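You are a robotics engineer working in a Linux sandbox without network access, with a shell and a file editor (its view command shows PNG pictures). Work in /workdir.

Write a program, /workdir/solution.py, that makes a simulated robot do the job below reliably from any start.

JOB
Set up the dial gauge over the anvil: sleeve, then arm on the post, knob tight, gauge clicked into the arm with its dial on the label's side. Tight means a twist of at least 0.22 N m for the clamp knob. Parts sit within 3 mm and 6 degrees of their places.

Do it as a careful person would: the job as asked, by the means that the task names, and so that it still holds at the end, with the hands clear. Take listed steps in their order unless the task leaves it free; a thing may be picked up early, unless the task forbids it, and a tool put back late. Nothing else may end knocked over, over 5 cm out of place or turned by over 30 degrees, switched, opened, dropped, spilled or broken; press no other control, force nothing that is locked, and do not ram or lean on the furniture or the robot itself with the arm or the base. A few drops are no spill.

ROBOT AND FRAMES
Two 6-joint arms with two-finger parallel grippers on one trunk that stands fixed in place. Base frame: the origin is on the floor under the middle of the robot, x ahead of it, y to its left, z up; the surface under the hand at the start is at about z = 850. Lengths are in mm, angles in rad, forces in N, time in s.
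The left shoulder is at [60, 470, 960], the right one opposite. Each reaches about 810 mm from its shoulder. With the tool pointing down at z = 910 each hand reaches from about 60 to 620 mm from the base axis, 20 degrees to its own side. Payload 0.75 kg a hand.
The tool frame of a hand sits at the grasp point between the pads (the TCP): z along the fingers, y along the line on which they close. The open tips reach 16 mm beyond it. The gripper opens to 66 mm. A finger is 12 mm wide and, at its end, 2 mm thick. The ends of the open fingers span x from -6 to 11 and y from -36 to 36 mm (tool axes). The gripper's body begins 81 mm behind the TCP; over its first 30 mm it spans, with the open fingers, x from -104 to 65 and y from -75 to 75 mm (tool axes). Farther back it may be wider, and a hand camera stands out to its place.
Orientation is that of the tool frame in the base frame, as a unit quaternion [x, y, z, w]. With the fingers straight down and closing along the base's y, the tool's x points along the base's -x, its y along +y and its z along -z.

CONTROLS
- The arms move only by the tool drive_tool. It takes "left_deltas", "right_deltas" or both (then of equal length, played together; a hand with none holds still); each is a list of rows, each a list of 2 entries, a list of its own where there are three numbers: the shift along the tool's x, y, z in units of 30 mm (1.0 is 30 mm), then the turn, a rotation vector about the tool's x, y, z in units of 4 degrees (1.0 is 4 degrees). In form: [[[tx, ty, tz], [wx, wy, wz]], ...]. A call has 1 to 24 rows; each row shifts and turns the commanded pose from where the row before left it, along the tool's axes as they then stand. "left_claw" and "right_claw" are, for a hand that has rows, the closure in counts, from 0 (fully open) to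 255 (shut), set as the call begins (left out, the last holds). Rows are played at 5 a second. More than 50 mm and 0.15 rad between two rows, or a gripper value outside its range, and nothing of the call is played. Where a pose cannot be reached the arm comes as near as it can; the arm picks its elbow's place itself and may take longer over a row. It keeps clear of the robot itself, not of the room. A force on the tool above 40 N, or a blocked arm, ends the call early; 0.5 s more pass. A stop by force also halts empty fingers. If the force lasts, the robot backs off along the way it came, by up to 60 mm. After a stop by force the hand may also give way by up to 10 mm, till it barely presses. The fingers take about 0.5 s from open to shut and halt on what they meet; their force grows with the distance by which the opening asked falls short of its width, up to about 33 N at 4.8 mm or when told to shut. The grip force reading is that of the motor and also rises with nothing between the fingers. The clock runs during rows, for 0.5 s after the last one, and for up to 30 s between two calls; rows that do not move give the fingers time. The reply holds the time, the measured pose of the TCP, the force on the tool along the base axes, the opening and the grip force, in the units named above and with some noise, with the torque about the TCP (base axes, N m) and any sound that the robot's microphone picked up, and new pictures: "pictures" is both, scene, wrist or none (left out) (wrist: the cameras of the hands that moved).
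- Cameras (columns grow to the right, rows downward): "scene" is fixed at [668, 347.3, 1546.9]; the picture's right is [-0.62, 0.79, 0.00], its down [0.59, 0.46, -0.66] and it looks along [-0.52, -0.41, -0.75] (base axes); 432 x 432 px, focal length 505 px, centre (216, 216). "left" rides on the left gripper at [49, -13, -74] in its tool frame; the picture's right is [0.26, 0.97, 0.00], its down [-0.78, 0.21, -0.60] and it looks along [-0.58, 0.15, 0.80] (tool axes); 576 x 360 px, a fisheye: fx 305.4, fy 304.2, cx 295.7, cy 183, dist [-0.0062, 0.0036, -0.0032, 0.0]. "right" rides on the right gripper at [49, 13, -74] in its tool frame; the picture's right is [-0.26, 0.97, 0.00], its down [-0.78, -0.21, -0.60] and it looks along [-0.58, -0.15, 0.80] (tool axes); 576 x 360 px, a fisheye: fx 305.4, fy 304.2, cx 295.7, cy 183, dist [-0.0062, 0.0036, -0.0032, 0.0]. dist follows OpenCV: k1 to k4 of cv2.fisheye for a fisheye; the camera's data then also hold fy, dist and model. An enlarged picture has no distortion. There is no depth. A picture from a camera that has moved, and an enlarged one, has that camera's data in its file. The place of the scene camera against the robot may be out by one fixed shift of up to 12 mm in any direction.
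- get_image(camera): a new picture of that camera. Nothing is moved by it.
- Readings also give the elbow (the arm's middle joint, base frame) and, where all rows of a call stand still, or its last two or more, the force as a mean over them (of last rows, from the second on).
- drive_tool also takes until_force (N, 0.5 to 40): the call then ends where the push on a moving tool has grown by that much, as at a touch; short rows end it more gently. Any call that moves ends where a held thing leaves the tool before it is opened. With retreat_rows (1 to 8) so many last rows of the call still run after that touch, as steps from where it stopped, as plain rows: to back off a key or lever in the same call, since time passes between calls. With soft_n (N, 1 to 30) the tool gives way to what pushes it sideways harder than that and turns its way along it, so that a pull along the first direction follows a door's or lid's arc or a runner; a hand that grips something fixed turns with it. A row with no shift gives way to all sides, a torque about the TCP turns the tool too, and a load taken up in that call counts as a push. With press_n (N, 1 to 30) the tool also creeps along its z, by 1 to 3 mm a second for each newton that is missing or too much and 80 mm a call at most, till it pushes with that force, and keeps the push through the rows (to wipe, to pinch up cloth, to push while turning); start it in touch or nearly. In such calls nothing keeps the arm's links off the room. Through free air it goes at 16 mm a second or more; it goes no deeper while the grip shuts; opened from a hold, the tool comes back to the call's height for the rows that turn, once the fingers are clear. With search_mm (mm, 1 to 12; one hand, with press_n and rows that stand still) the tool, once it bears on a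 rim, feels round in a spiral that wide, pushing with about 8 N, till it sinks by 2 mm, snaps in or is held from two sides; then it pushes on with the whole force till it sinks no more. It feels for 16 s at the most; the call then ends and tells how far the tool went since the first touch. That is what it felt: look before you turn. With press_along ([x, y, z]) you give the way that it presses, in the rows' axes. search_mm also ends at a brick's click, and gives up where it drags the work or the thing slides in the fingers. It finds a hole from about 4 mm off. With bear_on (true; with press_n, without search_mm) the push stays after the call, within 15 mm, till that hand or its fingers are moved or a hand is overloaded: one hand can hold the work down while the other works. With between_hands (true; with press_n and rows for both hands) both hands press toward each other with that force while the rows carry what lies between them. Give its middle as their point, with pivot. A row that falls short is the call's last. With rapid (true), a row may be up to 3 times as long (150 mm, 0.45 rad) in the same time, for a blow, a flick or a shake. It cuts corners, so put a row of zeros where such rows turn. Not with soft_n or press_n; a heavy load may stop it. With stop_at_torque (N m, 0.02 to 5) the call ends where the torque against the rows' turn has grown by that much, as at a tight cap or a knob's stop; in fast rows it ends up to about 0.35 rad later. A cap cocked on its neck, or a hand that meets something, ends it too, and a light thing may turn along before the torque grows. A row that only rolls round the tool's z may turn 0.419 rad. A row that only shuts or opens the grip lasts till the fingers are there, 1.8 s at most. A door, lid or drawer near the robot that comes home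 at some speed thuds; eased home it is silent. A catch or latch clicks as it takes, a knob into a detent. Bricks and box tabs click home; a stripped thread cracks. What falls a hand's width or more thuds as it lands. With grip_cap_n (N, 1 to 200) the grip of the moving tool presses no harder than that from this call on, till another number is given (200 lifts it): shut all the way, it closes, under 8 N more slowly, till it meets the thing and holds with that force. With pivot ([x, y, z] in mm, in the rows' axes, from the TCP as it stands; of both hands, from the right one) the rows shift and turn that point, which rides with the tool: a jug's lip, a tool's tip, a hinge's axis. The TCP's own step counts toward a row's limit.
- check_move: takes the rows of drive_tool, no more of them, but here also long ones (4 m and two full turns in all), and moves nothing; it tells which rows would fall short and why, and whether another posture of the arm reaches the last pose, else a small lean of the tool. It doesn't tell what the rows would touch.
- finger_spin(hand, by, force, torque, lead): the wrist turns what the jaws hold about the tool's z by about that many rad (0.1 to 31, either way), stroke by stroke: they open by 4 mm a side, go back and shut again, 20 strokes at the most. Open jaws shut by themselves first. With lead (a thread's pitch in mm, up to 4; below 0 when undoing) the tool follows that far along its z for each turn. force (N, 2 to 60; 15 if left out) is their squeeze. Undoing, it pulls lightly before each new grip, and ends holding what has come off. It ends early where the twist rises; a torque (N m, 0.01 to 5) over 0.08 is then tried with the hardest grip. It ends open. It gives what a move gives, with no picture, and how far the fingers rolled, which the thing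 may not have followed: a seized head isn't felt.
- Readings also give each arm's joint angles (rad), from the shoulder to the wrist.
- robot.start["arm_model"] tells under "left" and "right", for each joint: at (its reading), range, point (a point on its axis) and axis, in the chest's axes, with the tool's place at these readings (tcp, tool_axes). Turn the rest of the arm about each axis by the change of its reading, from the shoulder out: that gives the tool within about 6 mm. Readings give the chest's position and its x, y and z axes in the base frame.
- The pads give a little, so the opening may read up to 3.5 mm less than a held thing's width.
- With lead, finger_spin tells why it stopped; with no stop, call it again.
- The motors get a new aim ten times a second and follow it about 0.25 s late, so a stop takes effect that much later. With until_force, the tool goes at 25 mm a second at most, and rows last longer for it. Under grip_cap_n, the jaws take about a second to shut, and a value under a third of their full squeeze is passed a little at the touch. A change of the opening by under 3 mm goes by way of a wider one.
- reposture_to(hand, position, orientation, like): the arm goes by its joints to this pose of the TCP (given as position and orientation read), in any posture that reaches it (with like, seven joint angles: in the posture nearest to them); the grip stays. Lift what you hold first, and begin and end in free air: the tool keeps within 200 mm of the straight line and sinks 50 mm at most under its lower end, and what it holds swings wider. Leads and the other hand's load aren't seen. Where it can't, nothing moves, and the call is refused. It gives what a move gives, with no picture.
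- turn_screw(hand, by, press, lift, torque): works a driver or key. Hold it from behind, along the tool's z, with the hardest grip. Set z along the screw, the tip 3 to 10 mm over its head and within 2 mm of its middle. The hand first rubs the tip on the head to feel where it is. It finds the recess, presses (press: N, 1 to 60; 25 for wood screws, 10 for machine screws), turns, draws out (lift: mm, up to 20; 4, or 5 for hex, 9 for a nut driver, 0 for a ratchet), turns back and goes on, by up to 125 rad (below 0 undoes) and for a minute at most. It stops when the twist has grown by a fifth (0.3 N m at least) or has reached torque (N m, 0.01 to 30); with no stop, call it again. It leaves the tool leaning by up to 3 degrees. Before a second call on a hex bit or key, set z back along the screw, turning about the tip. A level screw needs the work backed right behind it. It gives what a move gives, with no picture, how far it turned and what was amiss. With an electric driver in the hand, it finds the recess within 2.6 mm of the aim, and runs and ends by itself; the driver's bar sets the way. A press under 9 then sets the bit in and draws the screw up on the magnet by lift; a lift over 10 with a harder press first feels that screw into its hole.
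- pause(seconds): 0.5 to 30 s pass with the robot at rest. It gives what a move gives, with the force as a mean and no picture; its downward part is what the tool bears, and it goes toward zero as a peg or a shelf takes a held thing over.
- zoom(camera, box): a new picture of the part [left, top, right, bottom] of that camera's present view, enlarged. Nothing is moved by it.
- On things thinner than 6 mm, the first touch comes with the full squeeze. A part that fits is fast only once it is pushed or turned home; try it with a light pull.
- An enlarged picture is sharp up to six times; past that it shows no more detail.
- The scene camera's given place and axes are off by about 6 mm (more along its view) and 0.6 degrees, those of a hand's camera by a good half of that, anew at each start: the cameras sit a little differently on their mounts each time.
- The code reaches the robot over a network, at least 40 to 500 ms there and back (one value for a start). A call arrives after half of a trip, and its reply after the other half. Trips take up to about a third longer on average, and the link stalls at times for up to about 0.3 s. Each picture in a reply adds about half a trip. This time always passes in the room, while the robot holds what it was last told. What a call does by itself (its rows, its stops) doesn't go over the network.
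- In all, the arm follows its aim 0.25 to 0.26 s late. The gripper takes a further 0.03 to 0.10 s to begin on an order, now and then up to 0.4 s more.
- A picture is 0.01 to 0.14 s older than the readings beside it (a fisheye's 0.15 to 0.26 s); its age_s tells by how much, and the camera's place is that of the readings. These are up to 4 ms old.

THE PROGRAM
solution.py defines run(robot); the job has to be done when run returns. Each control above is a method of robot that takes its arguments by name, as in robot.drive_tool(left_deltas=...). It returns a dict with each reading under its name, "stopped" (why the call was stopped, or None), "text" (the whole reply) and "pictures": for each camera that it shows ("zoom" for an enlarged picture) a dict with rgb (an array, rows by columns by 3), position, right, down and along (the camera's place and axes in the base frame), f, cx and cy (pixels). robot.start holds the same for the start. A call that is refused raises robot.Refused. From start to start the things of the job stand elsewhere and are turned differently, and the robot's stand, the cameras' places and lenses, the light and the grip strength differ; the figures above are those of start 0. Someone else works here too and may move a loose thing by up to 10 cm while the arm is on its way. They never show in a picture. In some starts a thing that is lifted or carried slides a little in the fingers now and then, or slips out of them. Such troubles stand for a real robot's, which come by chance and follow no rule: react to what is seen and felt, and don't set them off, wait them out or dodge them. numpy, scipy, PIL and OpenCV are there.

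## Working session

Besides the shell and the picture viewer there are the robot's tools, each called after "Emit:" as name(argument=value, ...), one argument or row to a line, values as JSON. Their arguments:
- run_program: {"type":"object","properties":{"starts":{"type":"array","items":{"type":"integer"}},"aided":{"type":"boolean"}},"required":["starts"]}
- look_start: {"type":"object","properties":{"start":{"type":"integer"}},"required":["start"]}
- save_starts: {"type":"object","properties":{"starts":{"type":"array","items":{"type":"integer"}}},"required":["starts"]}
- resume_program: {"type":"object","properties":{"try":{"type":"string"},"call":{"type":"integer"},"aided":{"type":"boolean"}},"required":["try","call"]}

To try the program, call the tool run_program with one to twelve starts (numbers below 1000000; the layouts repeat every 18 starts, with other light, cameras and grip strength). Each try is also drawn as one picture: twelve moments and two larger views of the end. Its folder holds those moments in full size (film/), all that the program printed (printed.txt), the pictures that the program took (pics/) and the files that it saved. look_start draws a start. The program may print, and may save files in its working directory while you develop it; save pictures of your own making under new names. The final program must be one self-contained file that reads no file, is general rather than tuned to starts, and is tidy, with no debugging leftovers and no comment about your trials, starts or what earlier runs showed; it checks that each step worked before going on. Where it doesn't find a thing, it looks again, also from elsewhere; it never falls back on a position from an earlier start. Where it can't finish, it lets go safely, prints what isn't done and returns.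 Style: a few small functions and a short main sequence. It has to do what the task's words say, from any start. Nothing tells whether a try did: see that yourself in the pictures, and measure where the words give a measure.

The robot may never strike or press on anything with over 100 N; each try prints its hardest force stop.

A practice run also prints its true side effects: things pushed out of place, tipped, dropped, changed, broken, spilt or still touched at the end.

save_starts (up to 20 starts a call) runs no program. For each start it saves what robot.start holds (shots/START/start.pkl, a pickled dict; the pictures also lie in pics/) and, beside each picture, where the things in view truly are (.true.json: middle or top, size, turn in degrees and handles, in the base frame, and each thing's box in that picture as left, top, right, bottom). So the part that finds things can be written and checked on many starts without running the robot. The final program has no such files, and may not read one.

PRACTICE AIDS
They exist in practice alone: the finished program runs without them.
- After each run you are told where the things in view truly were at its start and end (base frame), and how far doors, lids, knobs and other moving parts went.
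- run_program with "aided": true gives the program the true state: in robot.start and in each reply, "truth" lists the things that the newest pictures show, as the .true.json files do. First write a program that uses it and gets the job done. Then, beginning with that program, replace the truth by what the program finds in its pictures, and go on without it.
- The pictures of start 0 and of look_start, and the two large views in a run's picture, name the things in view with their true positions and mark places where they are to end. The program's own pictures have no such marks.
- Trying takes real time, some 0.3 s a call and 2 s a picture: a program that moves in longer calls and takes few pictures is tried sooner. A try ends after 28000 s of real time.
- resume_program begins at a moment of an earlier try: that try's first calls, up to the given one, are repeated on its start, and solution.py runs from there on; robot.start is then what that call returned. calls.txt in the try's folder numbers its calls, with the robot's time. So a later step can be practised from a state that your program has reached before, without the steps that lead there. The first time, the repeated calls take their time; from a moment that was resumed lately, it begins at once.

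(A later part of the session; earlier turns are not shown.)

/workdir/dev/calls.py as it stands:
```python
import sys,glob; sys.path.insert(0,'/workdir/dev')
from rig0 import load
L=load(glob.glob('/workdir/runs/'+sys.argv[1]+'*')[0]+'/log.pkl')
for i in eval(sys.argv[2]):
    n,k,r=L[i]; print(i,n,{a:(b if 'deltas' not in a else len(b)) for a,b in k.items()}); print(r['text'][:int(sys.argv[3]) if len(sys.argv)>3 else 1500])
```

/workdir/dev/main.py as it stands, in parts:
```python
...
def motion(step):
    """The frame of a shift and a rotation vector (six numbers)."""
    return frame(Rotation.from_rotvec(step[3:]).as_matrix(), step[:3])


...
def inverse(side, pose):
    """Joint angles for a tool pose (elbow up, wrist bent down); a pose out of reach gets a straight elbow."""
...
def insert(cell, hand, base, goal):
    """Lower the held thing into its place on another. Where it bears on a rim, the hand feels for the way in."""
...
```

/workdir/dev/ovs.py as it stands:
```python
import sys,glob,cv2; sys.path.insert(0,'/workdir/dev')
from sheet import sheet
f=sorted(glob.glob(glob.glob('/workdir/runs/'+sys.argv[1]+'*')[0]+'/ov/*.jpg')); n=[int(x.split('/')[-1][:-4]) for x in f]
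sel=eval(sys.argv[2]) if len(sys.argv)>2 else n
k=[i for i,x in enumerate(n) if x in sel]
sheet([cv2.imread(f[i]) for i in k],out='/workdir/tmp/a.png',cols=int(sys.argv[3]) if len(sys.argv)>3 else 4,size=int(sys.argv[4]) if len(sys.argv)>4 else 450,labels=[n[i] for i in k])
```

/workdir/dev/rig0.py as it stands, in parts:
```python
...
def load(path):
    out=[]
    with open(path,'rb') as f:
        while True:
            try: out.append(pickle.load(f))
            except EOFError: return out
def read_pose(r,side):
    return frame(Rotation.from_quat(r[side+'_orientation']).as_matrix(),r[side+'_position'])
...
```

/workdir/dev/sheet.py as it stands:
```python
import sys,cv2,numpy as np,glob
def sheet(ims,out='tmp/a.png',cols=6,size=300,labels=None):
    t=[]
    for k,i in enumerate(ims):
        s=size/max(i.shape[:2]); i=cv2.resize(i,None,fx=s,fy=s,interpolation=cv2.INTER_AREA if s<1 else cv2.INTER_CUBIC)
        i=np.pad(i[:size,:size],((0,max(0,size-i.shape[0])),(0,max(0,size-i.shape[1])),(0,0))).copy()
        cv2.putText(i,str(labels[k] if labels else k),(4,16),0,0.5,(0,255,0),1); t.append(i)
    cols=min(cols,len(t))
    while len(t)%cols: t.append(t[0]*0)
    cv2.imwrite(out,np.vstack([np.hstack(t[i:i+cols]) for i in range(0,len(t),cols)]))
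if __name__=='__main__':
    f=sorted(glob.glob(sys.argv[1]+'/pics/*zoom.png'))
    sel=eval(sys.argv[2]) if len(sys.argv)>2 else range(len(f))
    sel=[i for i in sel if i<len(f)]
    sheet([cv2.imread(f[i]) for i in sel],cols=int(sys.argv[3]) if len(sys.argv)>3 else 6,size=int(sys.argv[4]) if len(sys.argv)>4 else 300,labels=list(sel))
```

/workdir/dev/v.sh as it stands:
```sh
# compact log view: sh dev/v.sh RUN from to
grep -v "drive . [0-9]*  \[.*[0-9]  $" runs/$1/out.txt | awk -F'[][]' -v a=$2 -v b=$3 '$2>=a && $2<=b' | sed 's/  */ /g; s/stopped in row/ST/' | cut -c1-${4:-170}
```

```bash
cd /workdir; export OMP_NUM_THREADS=1 OPENBLAS_NUM_THREADS=1; sed -i 's/round(float(-P\[:3,2\]@r\[side+._wrist_torque.\]),2)/round(float(r[side+"_wrist_torque"][2]),2)/' dev/knobstat.py; python3 dev/knobstat.py 031 | cut -c1-200; grep -n "TIGHTEN\|lean \|TROUBLE" runs/031_start50/out.txt | cut -c1-120 | head
```

```text
031_start36 left 0.0 turns 6.21 sim 637 s tq [0.15, 0.16, 0.17, 0.02, 0.3, 0.48, 0.6] idle sd 0.066 max 0.38
    0,0,0 0,1,0 -1,1,1 -1,2,1 -1,3,1 -2,3,2 -2,3,2 -3,4,2 -3,5,3 -3,5,3 -3,5,3 -3,5,3
031_start38 right 10.0 turns 6.11 sim 607 s tq [0.12, 0.29, 0.35, 0.38, 0.45, 0.43, 0.53] idle sd 0.062 max 0.17
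    0,0,0 -1,1,-1 -1,1,-1 -1,1,-1 -1,1,-1 -1,1,-1 -2,2,-1 -2,2,-1 -2,2,-2 -2,2,-2 -3,3,-2 -3,3,-2 -3,3,-2 -3,3,-2 -3,3,-2 -3,4,-3
031_start39 left 26.0 turns 6.09 sim 682 s tq [0.12, 0.13, 0.11, 0.12, -0.14, 0.24, 0.58] idle sd 0.072 max 0.43
    0,0,0 0,0,0 0,0,0 0,1,0 0,1,0 0,1,0 0,1,1 1,1,1 0,1,1 0,1,1 1,1,1 1,2,2 1,2,2 1,2,2 2,2,2 2,3,3 3,4,4 3,4,4 4,4,4 4,5,5 4,5,5 4,5,5
031_start43 left 0.0 turns 6.18 sim 903 s tq [0.11, 0.06, 0.07, 0.29, 0.25, 0.48, 0.66] idle sd 0.077 max 0.49
    -1,2,1 -1,2,1 -1,2,1 -2,2,2 -2,3,2 -2,3,2 -2,3,2 -2,3,2 -3,4,2 -3,4,2 -3,3,2
031_start44 left 26.0 turns 6.00 sim 893 s tq [0.14, 0.27, 0.37, 0.41, 0.45, 0.52, 0.6] idle sd 0.078 max 0.19
    0,0,0 0,0,0 0,0,0 0,0,0 1,1,1 1,1,1 1,1,1 1,1,1 1,1,1 1,1,1 1,1,1 1,1,1 1,1,1 1,1,1 1,2,1 1,2,1 1,2,2 1,2,2 1,2,2 1,2,2 1,2,2 1,2,2 1,3,2 1,2,2 1,2,2 1,2,2 1,2,2 1,2,2
031_start46 left 34.0 turns 5.96 sim 828 s tq [0.52, 0.12, 0.09, 0.13, 0.03, 0.14, 0.56] idle sd 0.099 max 0.37
    0,0,0 0,0,0 0,0,0 0,0,0 0,0,0 0,0,0 0,0,0 0,0,0 0,0,0 0,0,0 0,0,0 0,0,0 0,0,0 0,0,0 0,0,0 0,0,0 0,0,0 0,0,0 0,0,0 0,0,0 0,0,0 0,0,0 0,0,0 0,0,0 0,0,0 0,0,0 0,0,0 0,0,0 0,0,0
031_start47 right 0.0 turns 6.13 sim 648 s tq [0.22, 0.12, 0.14, 0.13, 0.41, 0.49, 0.55] idle sd 0.065 max 0.19
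    0,0,0 0,0,0 0,0,0 0,0,0 0,0,0 0,0,0 0,0,0 1,0,0 1,1,-1 1,1,-1
031_start50 left 26.0 turns 6.18 sim 905 s tq [0.01, 0.04, -0.06, 0.16, -0.07, 0.09, 0.08] idle sd 0.108 max 0.40
    2,1,1 3,1,2 5,2,3 8,5,4 9,5,4 9,5,4 12,7,6 12,7,6 14,9,8 14,10,9 14,11,10 16,14,12 16,15,14 17,16,14 17,17,15 18,19,16 18,19,16 18,19,16 20,19,15 20,19,15 20,20,15 20,20,15 21,20,16 21,21,16 22,21
031_start52 right 10.0 turns 6.05 sim 1153 s tq [0.25, 0.32, 0.35, 0.35, 0.43, 0.39, 0.74] idle sd 0.055 max 0.16
    0,0,0 0,0,0 0,0,0 0,0,0 0,0,0 0,1,0 0,1,-1 0,1,-1 -1,2,-1 -1,2,-1 -1,2,-1 0,2,-1 -1,3,-2 -2,3,-1 -2,4,-1 -1,3,-2
031_start53 right 26.0 turns 6.03 sim 831 s tq [0.18, 0.16, 0.13, 0.15, 0.2, -0.11, 0.54] idle sd 0.094 max 0.38
    0,0,0 0,0,0 0,0,0 0,0,0 0,0,0 0,0,0 0,0,0 0,0,0 0,0,0 1,0,0 1,0,0 1,0,0 1,0,0 1,0,0 1,0,0 1,0,0 1,0,0 0,0,1 0,0,1 0,0,1 0,0,1 0,0,1 0,0,1 0,0,1 0,0,1
226:[140] TIGHTEN
229:[140]   left lean 26.0 [345.0 477.0]
321:[230] TROUBLE tighten the stand is not seen under the knob
326:[233] TIGHTEN
328:[233]   left lean 18.0 [  0.0 114.0]
489:[393] TROUBLE tighten the stand is not seen under the knob
495:[397] TIGHTEN
497:[397]   left lean 18.0 [  0.0 132.0]
532:[430] TROUBLE tighten the left hand was stopped: stopped in row 1 (left hand): the held thing left the tool; the com
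537:[433] TIGHTEN
```

```bash
cd /workdir; sed -n 205,325p runs/031_start50/out.txt | sed 's/  */ /g; s/stopped in row/ST/; s/drive //' | cut -c1-130
```

```text
[130] l 6 [398.1 6.2 983.9] err [ 0.4 -0.1 -2.2] F [ 8.9 -10.5 1.9] tq 0.05 w 31.9 
[131] see l knob 0.78 125 [ 0.1 -0.1 -0.0 -0.6 0.1 -0.3] 
[131] see l stand 0.84 364 [-0.3 0.2 0.1 0.0 0.0 -0.1] 
[131] miss 0.5 up -2.4 ang 0.4
[132] l 8 {'press_n': 4} [397.9 6.4 975.9] err [ -0.1 0.4 -10.1] F [ 7.5 -5.5 7.5] tq -0.02 w 31.9 
[132] miss 0.6 up -0.2 ang 1.1
[132] miss 0.6 up -0.2 ang 1.1
[133] see l knob 0.74 126 [-0.0 -0.1 0.1 0.5 0.3 0.3] 
[133] see l stand 0.87 400 [ 0.1 0.2 0.2 0.0 0.0 -0.2] 
[133] miss 0.3 up -0.1 ang 0.7
[133] RELEASE left
[134] l 6 {'until_force': 0.8} [397.7 6.4 975.7] err [ 0.0 -0.0 0.0] F [-4.0 5.2 -3.8] tq 0.01 w 31.9 ST 2 (left hand): the force 
[135] l 4 [397.5 6.7 975.7] err [-0.2 0.3 0.0] F [-3.9 4.4 -2.4] tq 0.03 w 48.9 
[136] l 7 [ 398.1 6.2 1025.7] err [ 0.4 -0.2 -5.0] F [-8.4 10.4 -5.1] tq -0.08 w 48.9 
[137] l 2 [ 398.7 5.2 1027.7] err [ 1.0 -1.2 -3.0] F [-1.2 0.3 -0.5] tq -0.08 w 48.9 
[137] INSPECT left knob
[138] l 3 [ 398.5 37.3 1049.7] err [-0.2 2.1 2.0] F [ 9.1 -12.3 3.9] tq 0.09 w 48.9 
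[139] l 2 [ 398.8 37.0 1049.9] err [0.1 1.8 2.2] F [ 6.7 -7.7 2.7] tq 0.06 w 48.9 
[140] see l stand 0.93 555 [ 2.3 0.9 -0.8 -0.5 0.1 0.3] 
[140] see l knob 0.79 145 [ 0.3 -1.4 0.1 0.4 0.5 0.2] 
[140] seated True [ -0.5 -0.8 -0.4 -0.6 0.3 -89.4] true [405.0, 4.0, 964.0] yaw -25.0 tilt 0
[140] TIGHTEN
[140] checkpoint tighten
[140] LONGEST_STROKE
[140] left lean 26.0 [345.0 477.0]
[141] l 19 [ 338.2 2.6 1021.7] err [-0.6 -2.8 -2.9] F [-3.5 9.8 -2.1] tq -0.04 w 48.9 
[142] l 2 [ 337.0 3.2 1022.9] err [-1.8 -2.2 -1.7] F [-4.6 10.0 -3.4] tq 0.04 w 48.9 
[143] see l stand 0.83 529 [-15.5 -7.4 1.7 -1.4 -1.3 -1.5] 
[144] l 4 [ 399.9 5.8 1009.9] err [1.1 0.4 0.3] F [-7.0 13.0 -4.7] tq 0.07 w 48.9 
[145] l 3 [ 398.5 7.0 1012.4] err [-0.3 1.2 2.8] F [ 6.0 -13.5 1.7] tq 0.08 w 48.9 
[146] l 3 [ 398.5 6.7 1013.2] err [-0.3 0.6 3.6] F [ 6.0 -13.0 2.9] tq 0.11 w 48.9 
[147] l 3 [ 398.5 6.8 1013.0] err [-0.3 0.3 3.4] F [ 5.4 -11.9 1.9] tq 0.07 w 48.9 
[148] l 3 [ 398.0 8.4 1012.0] err [-1.0 1.6 2.4] F [ 1.1 -4.6 -1.3] tq 0.07 w 48.9 
[149] l 3 [ 398.7 7.7 1013.3] err [-0.5 0.6 3.7] F [ 6.1 -10.9 2.3] tq 0.02 w 48.9 
[150] l 15 [ 399.2 5.4 1010.6] err [ 0.4 -0.0 1.0] F [-5.4 14.1 -3.5] tq -0.07 w 48.9 
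[151] see l stand 0.80 207 [ 0.9 -2.0 1.3 0.1 1.2 0.6] 
[152] l 6 [398.1 5.1 973.8] err [-0.7 -0.2 -0.8] F [ 0.9 -3.7 3.0] tq 0.00 w 48.9 
[153] see l stand 0.78 392 [-0.9 -1.0 -1.3 0.2 0.1 -0.5] 
[154] l 6 [398.7 6.1 978.1] err [-0.1 0.7 3.5] F [ 9.2 -15.6 2.2] tq -0.07 w 48.9 
[155] l 6 [399.1 6.3 972.4] err [ 0.3 0.9 -2.2] F [ 0.0 0.3 -3.6] tq -0.05 w 48.9 
[156] l 6 [399.5 5.9 975.6] err [0.7 0.5 1.0] F [ 5.3 -10.1 0.3] tq -0.12 w 48.9 
[157] l 4 [399.1 3.8 975.6] err [ 0.3 -1.6 1.0] F [ 10.7 -18.4 0.8] tq -0.04 w 31.5 
[158] l 5 [399.1 9.1 975.7] err [0.3 2.8 7.1] F [ 3.9 -8.1 3.1] tq 0.12 w 31.5 
[159] l 5 [402.4 14.9 974.5] err [3.2 7.8 6.0] F [ 0.7 -0.4 4.3] tq 0.14 w 31.5 
[160] l 5 [409.6 18.6 972.2] err [ 9.6 11.0 3.8] F [-9.4 16.6 2.3] tq 0.10 w 31.5 
[161] l 3 [413.3 19.5 970.7] err [12.8 11.8 2.4] F [-7.7 15.1 0.7] tq 0.07 w 31.5 
[162] l 4 [413.0 20.0 970.8] err [12.5 12.3 2.5] F [-2.0 2.6 -1.0] tq 0.09 w 48.5 
[163] l 19 [399.6 5.6 974.2] err [ 0.8 0.2 -0.0] F [-6.0 12.0 -2.2] tq -0.09 w 48.5 
[164] see l stand 0.72 441 [ 2.1 1.4 2.3 -0.0 0.0 1.3] 
[165] l 6 [401.8 6.8 976.5] err [0.9 0.1 2.3] F [ 7.1 -12.9 0.9] tq -0.08 w 48.5 
[166] l 6 [400.6 5.8 974.0] err [-0.3 -0.9 -0.2] F [ 4.5 -8.8 -0.5] tq -0.08 w 48.5 
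[167] l 4 [400.4 3.7 974.8] err [-0.5 -3.0 0.6] F [ 9.2 -13.6 0.3] tq -0.07 w 32.2 
[168] l 5 [400.5 8.8 974.7] err [-0.4 1.2 6.5] F [ 1.6 -6.4 4.0] tq 0.18 w 32.2 
[169] l 5 [403.7 14.7 973.7] err [2.4 6.3 5.6] F [ 2.4 -1.9 5.3] tq 0.18 w 32.2 
[170] l 5 [410.0 19.1 971.2] err [ 7.9 10.2 3.2] F [-9.9 16.5 2.6] tq 0.10 w 32.2 
[171] l 3 [413.7 20.0 969.5] err [11.1 11.0 1.6] F [-8.9 13.6 2.0] tq 0.13 w 32.2 
[172] l 4 [413.5 20.3 969.6] err [10.9 11.3 1.7] F [-1.6 2.3 -0.2] tq 0.05 w 49.1 
[173] l 19 [400.6 7.0 971.5] err [-0.3 0.3 -2.3] F [-5.6 12.7 -2.6] tq -0.05 w 49.1 
[174] see l stand 0.76 416 [ 0.9 -0.1 1.6 -0.0 0.0 0.8] 
[175] l 6 [401.9 7.8 971.5] err [ 0.1 1.2 -2.3] F [ 0.7 -2.1 -3.3] tq -0.08 w 49.1 
[176] l 6 [401.6 4.9 975.2] err [-0.2 -1.7 1.4] F [ 6.9 -13.4 1.6] tq -0.03 w 49.1 
[177] l 6 [401.6 6.6 975.0] err [-0.2 -0.0 1.2] F [ 8.7 -16.2 2.8] tq 0.05 w 49.1 
[178] l 4 [401.8 4.5 975.2] err [ 0.0 -2.1 1.4] F [ 8.7 -18.6 2.4] tq 0.05 w 32.2 
[179] l 5 [401.7 9.5 975.2] err [-0.0 2.0 7.4] F [ 4.0 -8.1 4.1] tq 0.19 w 32.2 
[180] l 5 [404.6 15.2 974.1] err [2.5 6.9 6.4] F [0.0 0.3 4.7] tq 0.15 w 32.2 
[181] l 5 [410.8 19.2 971.7] err [ 7.9 10.4 4.1] F [-10.6 16.2 3.3] tq 0.10 w 32.2 
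[182] l 3 [414.4 20.4 970.2] err [11.0 11.5 2.7] F [-8.4 14.4 1.4] tq 0.14 w 32.2 
[183] l 4 [414.2 20.8 970.2] err [10.8 11.9 2.7] F [-2.6 1.8 -1.2] tq 0.03 w 49.3 
[184] l 19 [401.2 7.1 971.9] err [-0.6 0.5 -1.5] F [-5.7 13.5 -2.6] tq -0.09 w 49.3 
[185] see l stand 0.67 430 [ 0.5 1.4 2.1 -0.0 -0.0 1.0] 
[186] l 6 [401.7 8.0 974.1] err [-0.7 0.0 0.7] F [ 2.7 -6.0 -0.3] tq -0.04 w 49.3 
[187] l 4 [399.8 6.4 975.2] err [-2.6 -1.6 1.8] F [ 6.2 -11.9 0.7] tq -0.07 w 30.7 
[188] l 5 [399.4 12.4 975.2] err [-2.9 3.5 7.8] F [-0.5 -4.0 6.2] tq 0.28 w 30.6 
[188] PULL_TIGHT left
[189] l 1 [399.6 13.1 975.2] err [-2.7 4.1 9.9] F [-0.8 -3.0 6.9] tq 0.27 w 30.6 
[190] l 1 [400.0 13.9 975.2] err [-2.3 4.8 9.9] F [-1.2 -0.7 6.5] tq 0.25 w 30.6 
[191] l 1 [400.3 14.4 975.3] err [-2.0 5.2 10.0] F [-2.3 -0.6 7.0] tq 0.29 w 30.6 
[192] l 1 [401.3 15.0 975.0] err [-1.1 5.8 9.7] F [-1.8 1.0 6.4] tq 0.26 w 30.6 
[193] l 1 [401.8 15.9 974.8] err [-0.6 6.6 9.5] F [-2.1 0.7 7.2] tq 0.25 w 30.6 
[194] l 1 [403.5 16.4 974.7] err [1.0 7.0 9.4] F [-1.4 0.5 7.4] tq 0.22 w 30.6 
[195] l 1 [404.0 17.0 974.8] err [1.5 7.5 9.5] F [-0.9 0.4 6.6] tq 0.23 w 30.6 
[196] l 1 [404.6 17.6 974.6] err [2.1 8.0 9.3] F [ 0.1 -0.2 6.8] tq 0.20 w 30.6 
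[197] l 4 [404.3 13.9 975.7] err [ 1.8 4.3 10.4] F [ 1.5 -2.1 1.3] tq 0.08 w 48.6 
[198] l 8 [401.7 8.8 972.1] err [-0.7 0.8 -1.2] F [-6.4 13.9 -3.1] tq -0.10 w 48.6 
[199] see l stand 0.72 443 [ 2.5 1.7 0.9 -0.0 -0.0 1.3] 
[200] l 6 [404.5 11.0 971.9] err [-0.4 1.4 -1.4] F [ 3.0 -3.2 -1.4] tq -0.03 w 48.6 
[201] l 6 [404.5 9.4 974.5] err [-0.4 -0.2 1.2] F [-1.1 1.0 -2.8] tq -0.08 w 48.6 
[202] l 4 [403.4 7.7 974.7] err [-1.5 -1.9 1.4] F [-2.0 7.2 -2.7] tq -0.10 w 32.2 
[203] l 5 [403.2 12.5 974.6] err [-1.6 2.0 7.3] F [ 1.9 -6.2 5.8] tq 0.18 w 32.2 
[204] l 5 [406.2 18.0 973.9] err [1.1 6.6 6.7] F [ 0.7 -1.8 5.1] tq 0.17 w 32.2 
[205] l 5 [413.3 21.7 971.7] err [7.4 9.8 4.6] F [-11.2 17.8 2.7] tq 0.10 w 32.2 
[206] l 3 [416.7 22.7 970.2] err [10.3 10.7 3.2] F [-9.3 14.2 0.8] tq 0.10 w 32.2 
[207] l 4 [409.2 14.9 968.4] err [2.8 2.9 1.4] F [-7.1 7.7 -0.2] tq 0.06 w 49.1 
[208] l 19 [404.3 9.7 972.1] err [-0.6 0.1 -0.8] F [-5.7 13.0 -2.5] tq -0.02 w 49.1 
[209] see l stand 0.73 420 [ 0.7 0.1 1.3 -0.0 -0.0 0.2] 
[210] l 6 [405.1 9.2 975.5] err [-0.5 -0.5 2.6] F [ 6.2 -10.6 0.1] tq -0.08 w 49.1 
[211] l 6 [405.4 9.6 972.8] err [-0.2 -0.1 -0.1] F [ 8.2 -15.6 2.2] tq 0.00 w 49.1 
[212] l 4 [405.2 7.1 973.0] err [-0.4 -2.6 0.1] F [ 9.6 -13.3 0.7] tq -0.20 w 32.2 
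[213] l 5 [404.8 11.7 972.8] err [-0.7 1.1 5.9] F [ 2.9 -8.0 4.1] tq 0.17 w 32.2 
[214] l 5 [407.6 17.5 972.1] err [1.7 6.1 5.3] F [ 0.8 -1.8 5.8] tq 0.16 w 32.2 
[215] l 5 [413.4 22.1 969.7] err [ 6.8 10.2 3.0] F [-11.5 17.5 2.5] tq 0.07 w 32.2 
[216] l 3 [417.3 23.2 968.1] err [10.2 11.1 1.5] F [-10.0 16.7 1.5] tq 0.07 w 32.2 
[217] l 4 [417.0 23.7 968.2] err [ 9.9 11.6 1.6] F [-2.2 1.2 -0.5] tq 0.02 w 49.1 
[218] l 19 [405.0 10.6 969.8] err [-0.6 0.9 -2.7] F [-6.0 12.8 -3.2] tq -0.07 w 49.1 
[219] see l stand 0.72 410 [ 0.7 0.6 1.0 -0.0 -0.0 0.1] 
[220] l 6 [405.3 11.1 969.8] err [-1.0 0.8 -2.7] F [ 1.0 0.2 -4.5] tq -0.07 w 49.1 
[221] l 6 [406.8 9.5 974.0] err [ 0.5 -0.8 1.5] F [ 8.0 -16.5 2.5] tq -0.07 w 49.1 
[222] l 6 [406.7 11.0 973.5] err [0.4 0.7 1.0] F [ 5.3 -10.1 -0.8] tq -0.09 w 49.1 
[223] l 4 [407.1 9.1 974.2] err [ 0.8 -1.2 1.7] F [ 10.1 -18.1 1.5] tq -0.04 w 32.1 
[224] l 5 [406.7 13.6 973.9] err [0.5 2.4 7.4] F [ 2.0 -6.7 4.7] tq 0.22 w 32.1 
[225] l 5 [409.3 18.9 973.3] err [2.7 6.9 6.9] F [ 0.2 -0.5 5.9] tq 0.15 w 32.0 
[226] l 5 [416.2 22.8 970.6] err [ 8.9 10.2 4.3] F [-11.1 17.1 3.5] tq 0.15 w 32.0 
[227] l 3 [419.5 23.9 969.2] err [11.7 11.2 3.0] F [-11.2 17.3 1.6] tq 0.08 w 32.1 
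[228] l 4 [419.1 24.4 969.3] err [11.3 11.7 3.1] F [-2.0 1.8 -0.9] tq 0.04 w 49.0 
[229] l 19 [406.1 10.7 971.3] err [-0.2 0.4 -0.8] F [-7.0 12.8 -2.5] tq -0.08 w 49.0 
[230] see l stand 0.37 414 [-0.0 1.4 4.2 -0.0 -0.0 0.6] REJECTED
[230] TROUBLE tighten the stand is not seen under the knob
[230] BACK_OFF
[231] l 4 [405.8 11.1 972.0] err [-0.6 0.2 0.5] F [-5.9 12.8 -3.1] tq -0.04 w 61.0 
[232] l 7 [ 403.4 14.8 1032.6] err [-0.9 0.7 7.1] F [-1.1 1.6 0.0] tq -0.03 w 61.0 
[233] r 4 [ 227.5 -381.9 1078.8] err [1.3 0.8 1.6] F [2.5 0.2 2.0] tq 0.08 w 59.5 
```

```bash
cd /workdir; ls runs/031_start50/ov | tr '\n' ' '; python3 dev/ovs.py 031_start50 '[i for i in range(130,240)]' 4 380
```

```text
005.jpg 010.jpg 015.jpg 018.jpg 023.jpg 026.jpg 029.jpg 034.jpg 038.jpg 042.jpg 046.jpg 049.jpg 051.jpg 055.jpg 061.jpg 065.jpg 069.jpg 076.jpg 081.jpg 085.jpg 090.jpg 093.jpg 095.jpg 098.jpg 104.jpg 109.jpg 113.jpg 120.jpg 124.jpg 127.jpg 131.jpg 133.jpg 140.jpg 143.jpg 151.jpg 153.jpg 164.jpg 174.jpg 185.jpg 199.jpg 209.jpg 219.jpg 230.jpg 236.jpg 244.jpg 246.jpg 256.jpg 264.jpg 272.jpg 280.jpg 288.jpg 297.jpg 305.jpg 314.jpg 323.jpg 331.jpg 339.jpg 348.jpg 357.jpg 365.jpg 373.jpg 393.jpg 400.jpg 408.jpg 411.jpg 426.jpg 436.jpg 444.jpg 447.jpg 457.jpg 465.jpg 467.jpg 484.jpg 492.jpg 494.jpg 506.jpg 514.jpg 516.jpg 524.jpg 532.jpg 534.jpg 
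```

View /workdir/tmp/a.png

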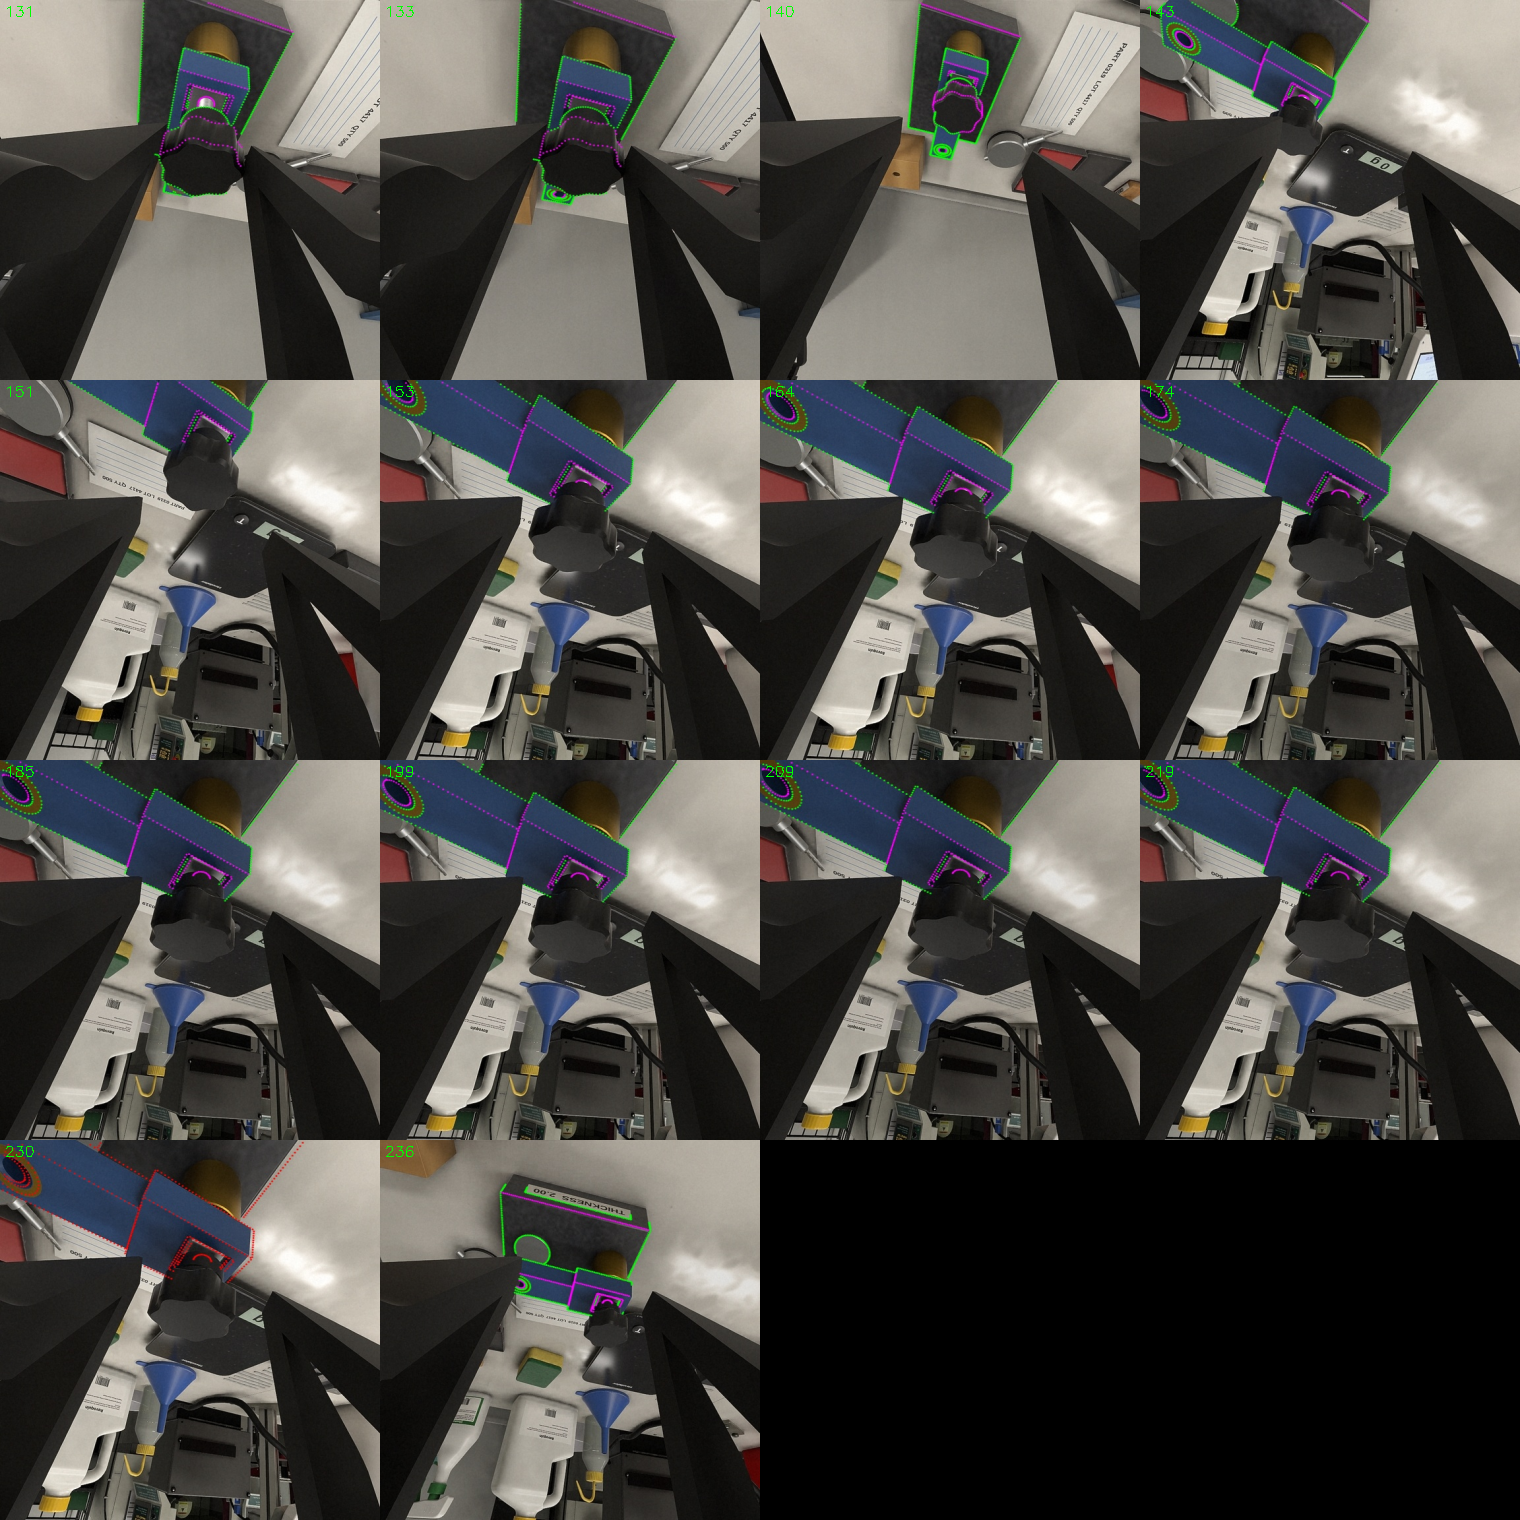

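```bash
cd /workdir; export OMP_NUM_THREADS=1 OPENBLAS_NUM_THREADS=1
cat > dev/cmd.py <<'E'
"""commanded vs read joints: python3 dev/cmd.py RUN side from to"""
import sys,glob; sys.path.insert(0,'/workdir/dev')
from devrun import *
from rig0 import load,read_pose
L=load(glob.glob('/workdir/runs/'+sys.argv[1]+'*')[0]+'/log.pkl'); side=sys.argv[2]; a,b=map(int,sys.argv[3:5]); C=read_pose(L[0][2],side)
for i,(n,k,r) in enumerate(L):
    if side+'_deltas' not in k: continue
    for t,w in k[side+'_deltas']: C=C@motion(np.r_[np.array(t)*30,np.radians(w)*4])
    P=read_pose(r,side)
    if r['stopped'] or 'press_n' in k: C=P
    if a<=i<=b:
        q=inverse(side,P); s=next((x for x in r.get('truth',[]) if x['name']=='gauge stand'),{})
        print(i,'q',np.degrees(q).round(),'cmd-q',np.degrees(inverse(side,C)-q),'cmd-p',(C-P)[:3,3],'w',r[side+'_width'],s.get('centre'),s.get('yaw'),r['text'].count('short'))
E
python3 dev/cmd.py 031_start50 left 153 163;  python3 dev/cmd.py 031_start50 left 246 256; python3 dev/calls.py 031_start50 '[161,430]' | cut -c1-600
```

```text
154 q [-64.0  42.0  43.0  26.0  87.0 -79.0] cmd-q [-0.1 -0.8 -0.1 -0.1  0.1  0.3] cmd-p [-1.3 -0.4  8.7] w 48.9 [405.0, -34.0, 902.0] -91.0 0
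155 q [-64.0  44.0  42.0  26.0  88.0 -78.0] cmd-q [-0.2 -1.6  0.7  0.1 -0.8 -0.2] cmd-p [-1.6 -1.1 12.0] w 48.9 [405.0, -34.0, 902.0] -91.0 0
156 q [-64.0  43.0  43.0  27.0  87.0 -78.0] cmd-q [-0.3 -1.0 -0.1  0.1 -0.0 -0.1] cmd-p [-2.2 -1.3 10.3] w 48.9 [405.0, -34.0, 902.0] -91.0 0
157 q [-64.0  42.0  44.0  27.0  86.0 -79.0] cmd-q [-0.1 -0.5 -1.1 -0.1  1.2  0.1] cmd-p [-1.8  0.8 10.3] w 31.5 [406.0, -33.0, 902.0] -89.0 0
158 q [-62.0  31.0  64.0  22.0  66.0 -52.0] cmd-q [ 0.2 -0.3  0.1 -0.3 -0.7  0.5] cmd-p [ 1.4 -0.7  2.9] w 31.5 [406.0, -33.0, 902.0] -89.0 0
159 q [-57.0  26.0  73.0   8.0  55.0 -15.0] cmd-q [-0.1 -0.2 -0.1 -0.9 -1.1  1.0] cmd-p [-1.4 -5.5  3.9] w 31.5 [407.0, -33.0, 902.0] -89.0 0
160 q [-50.0  27.0  71.0 -11.0  57.0  28.0] cmd-q [-0.9  1.2 -1.0 -0.8 -0.4  0.4] cmd-p [ -5.8 -11.1  -4.6] w 31.5 [407.0, -33.0, 902.0] -90.0 0
161 q [-47.0  30.0  65.0 -18.0  65.0  50.0] cmd-q [-1.2  1.0 -0.8 -1.0 -0.2  0.6] cmd-p [ -8.9 -11.8  -3.5] w 31.5 [407.0, -33.0, 902.0] -90.0 0
162 q [-47.0  31.0  65.0 -18.0  65.0  50.0] cmd-q [-1.2  1.0 -0.7 -0.9 -0.5  0.5] cmd-p [ -8.6 -12.3  -3.6] w 48.5 [407.0, -33.0, 902.0] -90.0 0
163 q [-64.0  43.0  43.0  27.0  87.0 -78.0] cmd-q [-0.3  0.6 -0.5  0.2  0.0 -0.4] cmd-p [-1.3 -3.0 -2.8] w 48.5 [407.0, -33.0, 902.0] -90.0 0
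247 q [-59.0  41.0  46.0  18.0  84.0 -66.0] cmd-q [-0.2 -0.1 -1.2  0.0  0.7  0.2] cmd-p [-1.2 -2.3  8.0] w 49.0 [417.0, -27.0, 902.0] -85.0 0
248 q [-60.0  41.0  46.0  19.0  84.0 -66.0] cmd-q [-0.2  0.1 -1.8 -0.2  0.8  0.1] cmd-p [-0.5 -3.6  8.9] w 49.0 [417.0, -27.0, 902.0] -85.0 0
249 q [-60.0  41.0  45.0  18.0  85.0 -65.0] cmd-q [-0.3 -0.2 -1.2  0.2  0.5 -0.1] cmd-p [-1.4 -2.8  8.7] w 49.0 [417.0, -27.0, 902.0] -85.0 0
250 q [-60.0  41.0  45.0  18.0  84.0 -66.0] cmd-q [-0.2 -0.1 -1.5  0.1  1.5 -0.0] cmd-p [-1.7 -0.3  8.8] w 32.2 [417.0, -27.0, 902.0] -85.0 0
251 q [-58.0  33.0  59.0  12.0  71.0 -36.0] cmd-q [ 0.2  0.1 -0.7 -0.4  0.1  0.9] cmd-p [ 1.3 -1.5  2.5] w 32.2 [417.0, -27.0, 902.0] -85.0 0
252 q [-54.0  31.0  63.0   2.0  66.0  -0.0] cmd-q [-0.3  0.4 -1.2 -0.4  0.3  0.9] cmd-p [-1.4 -5.2  3.3] w 32.2 [417.0, -27.0, 902.0] -85.0 0
253 q [-50.0  34.0  58.0  -8.0  71.0  36.0] cmd-q [-0.7  1.6 -1.5 -0.6  0.2  0.7] cmd-p [-4.0 -9.4 -7.0] w 32.2 [417.0, -27.0, 902.0] -85.0 0
254 q [-50.0  34.0  58.0  -9.0  71.0  36.0] cmd-q [-0.4  1.0 -1.2  0.0  0.1  0.3] cmd-p [-0.6 -5.6 -2.8] w 49.3 [417.0, -27.0, 902.0] -85.0 0
255 q [-60.0  42.0  44.0  18.0  85.0 -65.0] cmd-q [-0.3  1.1 -1.5  0.1  0.4 -0.4] cmd-p [-0.3 -4.5 -2.7] w 49.3 [417.0, -27.0, 902.0] -85.0 0
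161 drive_tool {'left_deltas': 3}
t: 327.9
left_position: [404.5, 11.4, 980.8]
left_orientation: [0.701, 0.675, -0.15, 0.173]
left_contact_force: [-7.7, 15.1, 0.7]
left_wrist_torque: [0.03, -0.15, 0.07]
left_width: 31.5
left_grasp_force: 22.8
left_joint angles: [0.827, 0.532, 0.0, 1.134, 0.321, 1.129, -0.869]
left_elbow: [198.1, 320.0, 1187.9]
right_position: [232.3, -383.7, 1078.7]
right_orientation: [0.018, 1.0, 0.001, 0.001]
right_contact_force: [0.0, 0.0, -0.1]
right_wrist_torque: [-0.03, -0.01, 0.01]
right_width: 47.6
right_grasp_force: 0.1
right_joint angles: [0.464, -0.55, 0.0, 2.016, 0.002, 1.676, 0.501]
right_elbow: [-35.0, -516.9, 1247.0]
left joints allow a turn about the tool's z of: [2.094, -3.84]
chest position: [-0.1, 0.3, 959.9]
chest axes: [[1.0, 0.0, 0.0001], [0.0, 1.0, -0.0002], [-0.0001, 0.0002, 1.0]]
430 drive_tool {'left_deltas': 1}
t: 754.1
left_position: [391.0, 13.5, 975.6]
left_orientation: [-0.008, 0.984, -0.021, 0.178]
left_contact_force: [-2.5, 2.8, -0.5]
left_wrist_torque: [-0.04, -0.04, -0.02]
left_width: 0.0
left_grasp_force: 16.4
left_joint angles: [1.044, 0.604, 0.0, 1.004, -0.297, 1.326, 1.101]
left_elbow: [169.8, 280.1, 1173.0]
right_position: [232.0, -383.5, 1078.6]
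right_orientation: [0.018, 1.0, 0.002, 0.003]
right_contact_force: [0.4, -0.3, 0.0]
right_wrist_torque: [0.05, 0.0, 0.04]
right_width: 65.7
right_grasp_force: 0.1
right_joint angles: [0.464, -0.553, 0.0, 2.018, 0.002, 1.672, 0.499]
right_elbow: [-36.0, -518.1, 1247.1]
left joints allow a turn about the tool's z of: [4.014, -1.92]
chest position: [0.0, 0.1, 959.9]
chest axes: [[1.0, 0.0, 0.0], [0.0, 1.0, 0.0], [0.0, 0.0, 1.0]]
stopped in row 1 (left hand): the held thing left the tool; the commanded pose is now the measured one
```

```bash
cd /workdir; sh dev/v.sh 031_start50 373 447 120 | grep -v "^.... drive l [13] " | head -60; python3 dev/ovs.py 031_start50 '[393,400,408,411,426,436,444,447]' 4 340
```

```text
[373] see l stand 0.52 431 [-0.3 -0.5 3.6 -0.0 -0.0 -0.2] 
[393] see l stand 0.39 457 [ 1.3 1.8 1.3 0.0 0.0 -1.7] REJECTED
[393] TROUBLE tighten the stand is not seen under the knob
[393] BACK_OFF
[397] TIGHTEN
[397] LONGEST_STROKE
[397] left lean 18.0 [ 0.0 132.0]
[400] see l stand 0.72 571 [-2.8 5.9 3.0 -1.3 -1.2 -2.8] 
[408] see l stand 0.73 443 [ 2.3 -2.4 0.3 -0.6 0.4 -0.1] 
[411] see l stand 0.64 410 [ 0.6 -1.4 -0.6 0.1 0.1 -0.4] 
[415] PULL_TIGHT left
[426] see l stand 0.61 451 [-0.1 0.6 0.4 -0.0 0.0 0.6] 
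[430] drive l 1 [396.9 16.1 964.1] err [-0.0 0.0 -0.0] F [-2.5 2.8 -0.5] tq -0.02 w 0.0 ST 1 (left hand): the held thing
[430] TROUBLE tighten the left hand was stopped: ST 1 (left hand): the held thing left the tool; the commanded pose is n
[430] BACK_OFF
[433] TIGHTEN
[433] LONGEST_STROKE
[433] left lean 10.0 [ 0.0 132.0]
[436] see l stand 0.70 717 [-1.1 6.1 1.4 1.5 -0.8 -0.3] 
[444] see l stand 0.66 546 [ 2.7 -2.9 -0.6 -0.5 -0.5 -0.5] 
[447] see l stand 0.57 470 [ 1.0 -1.6 0.4 0.1 0.1 -0.4] 
```

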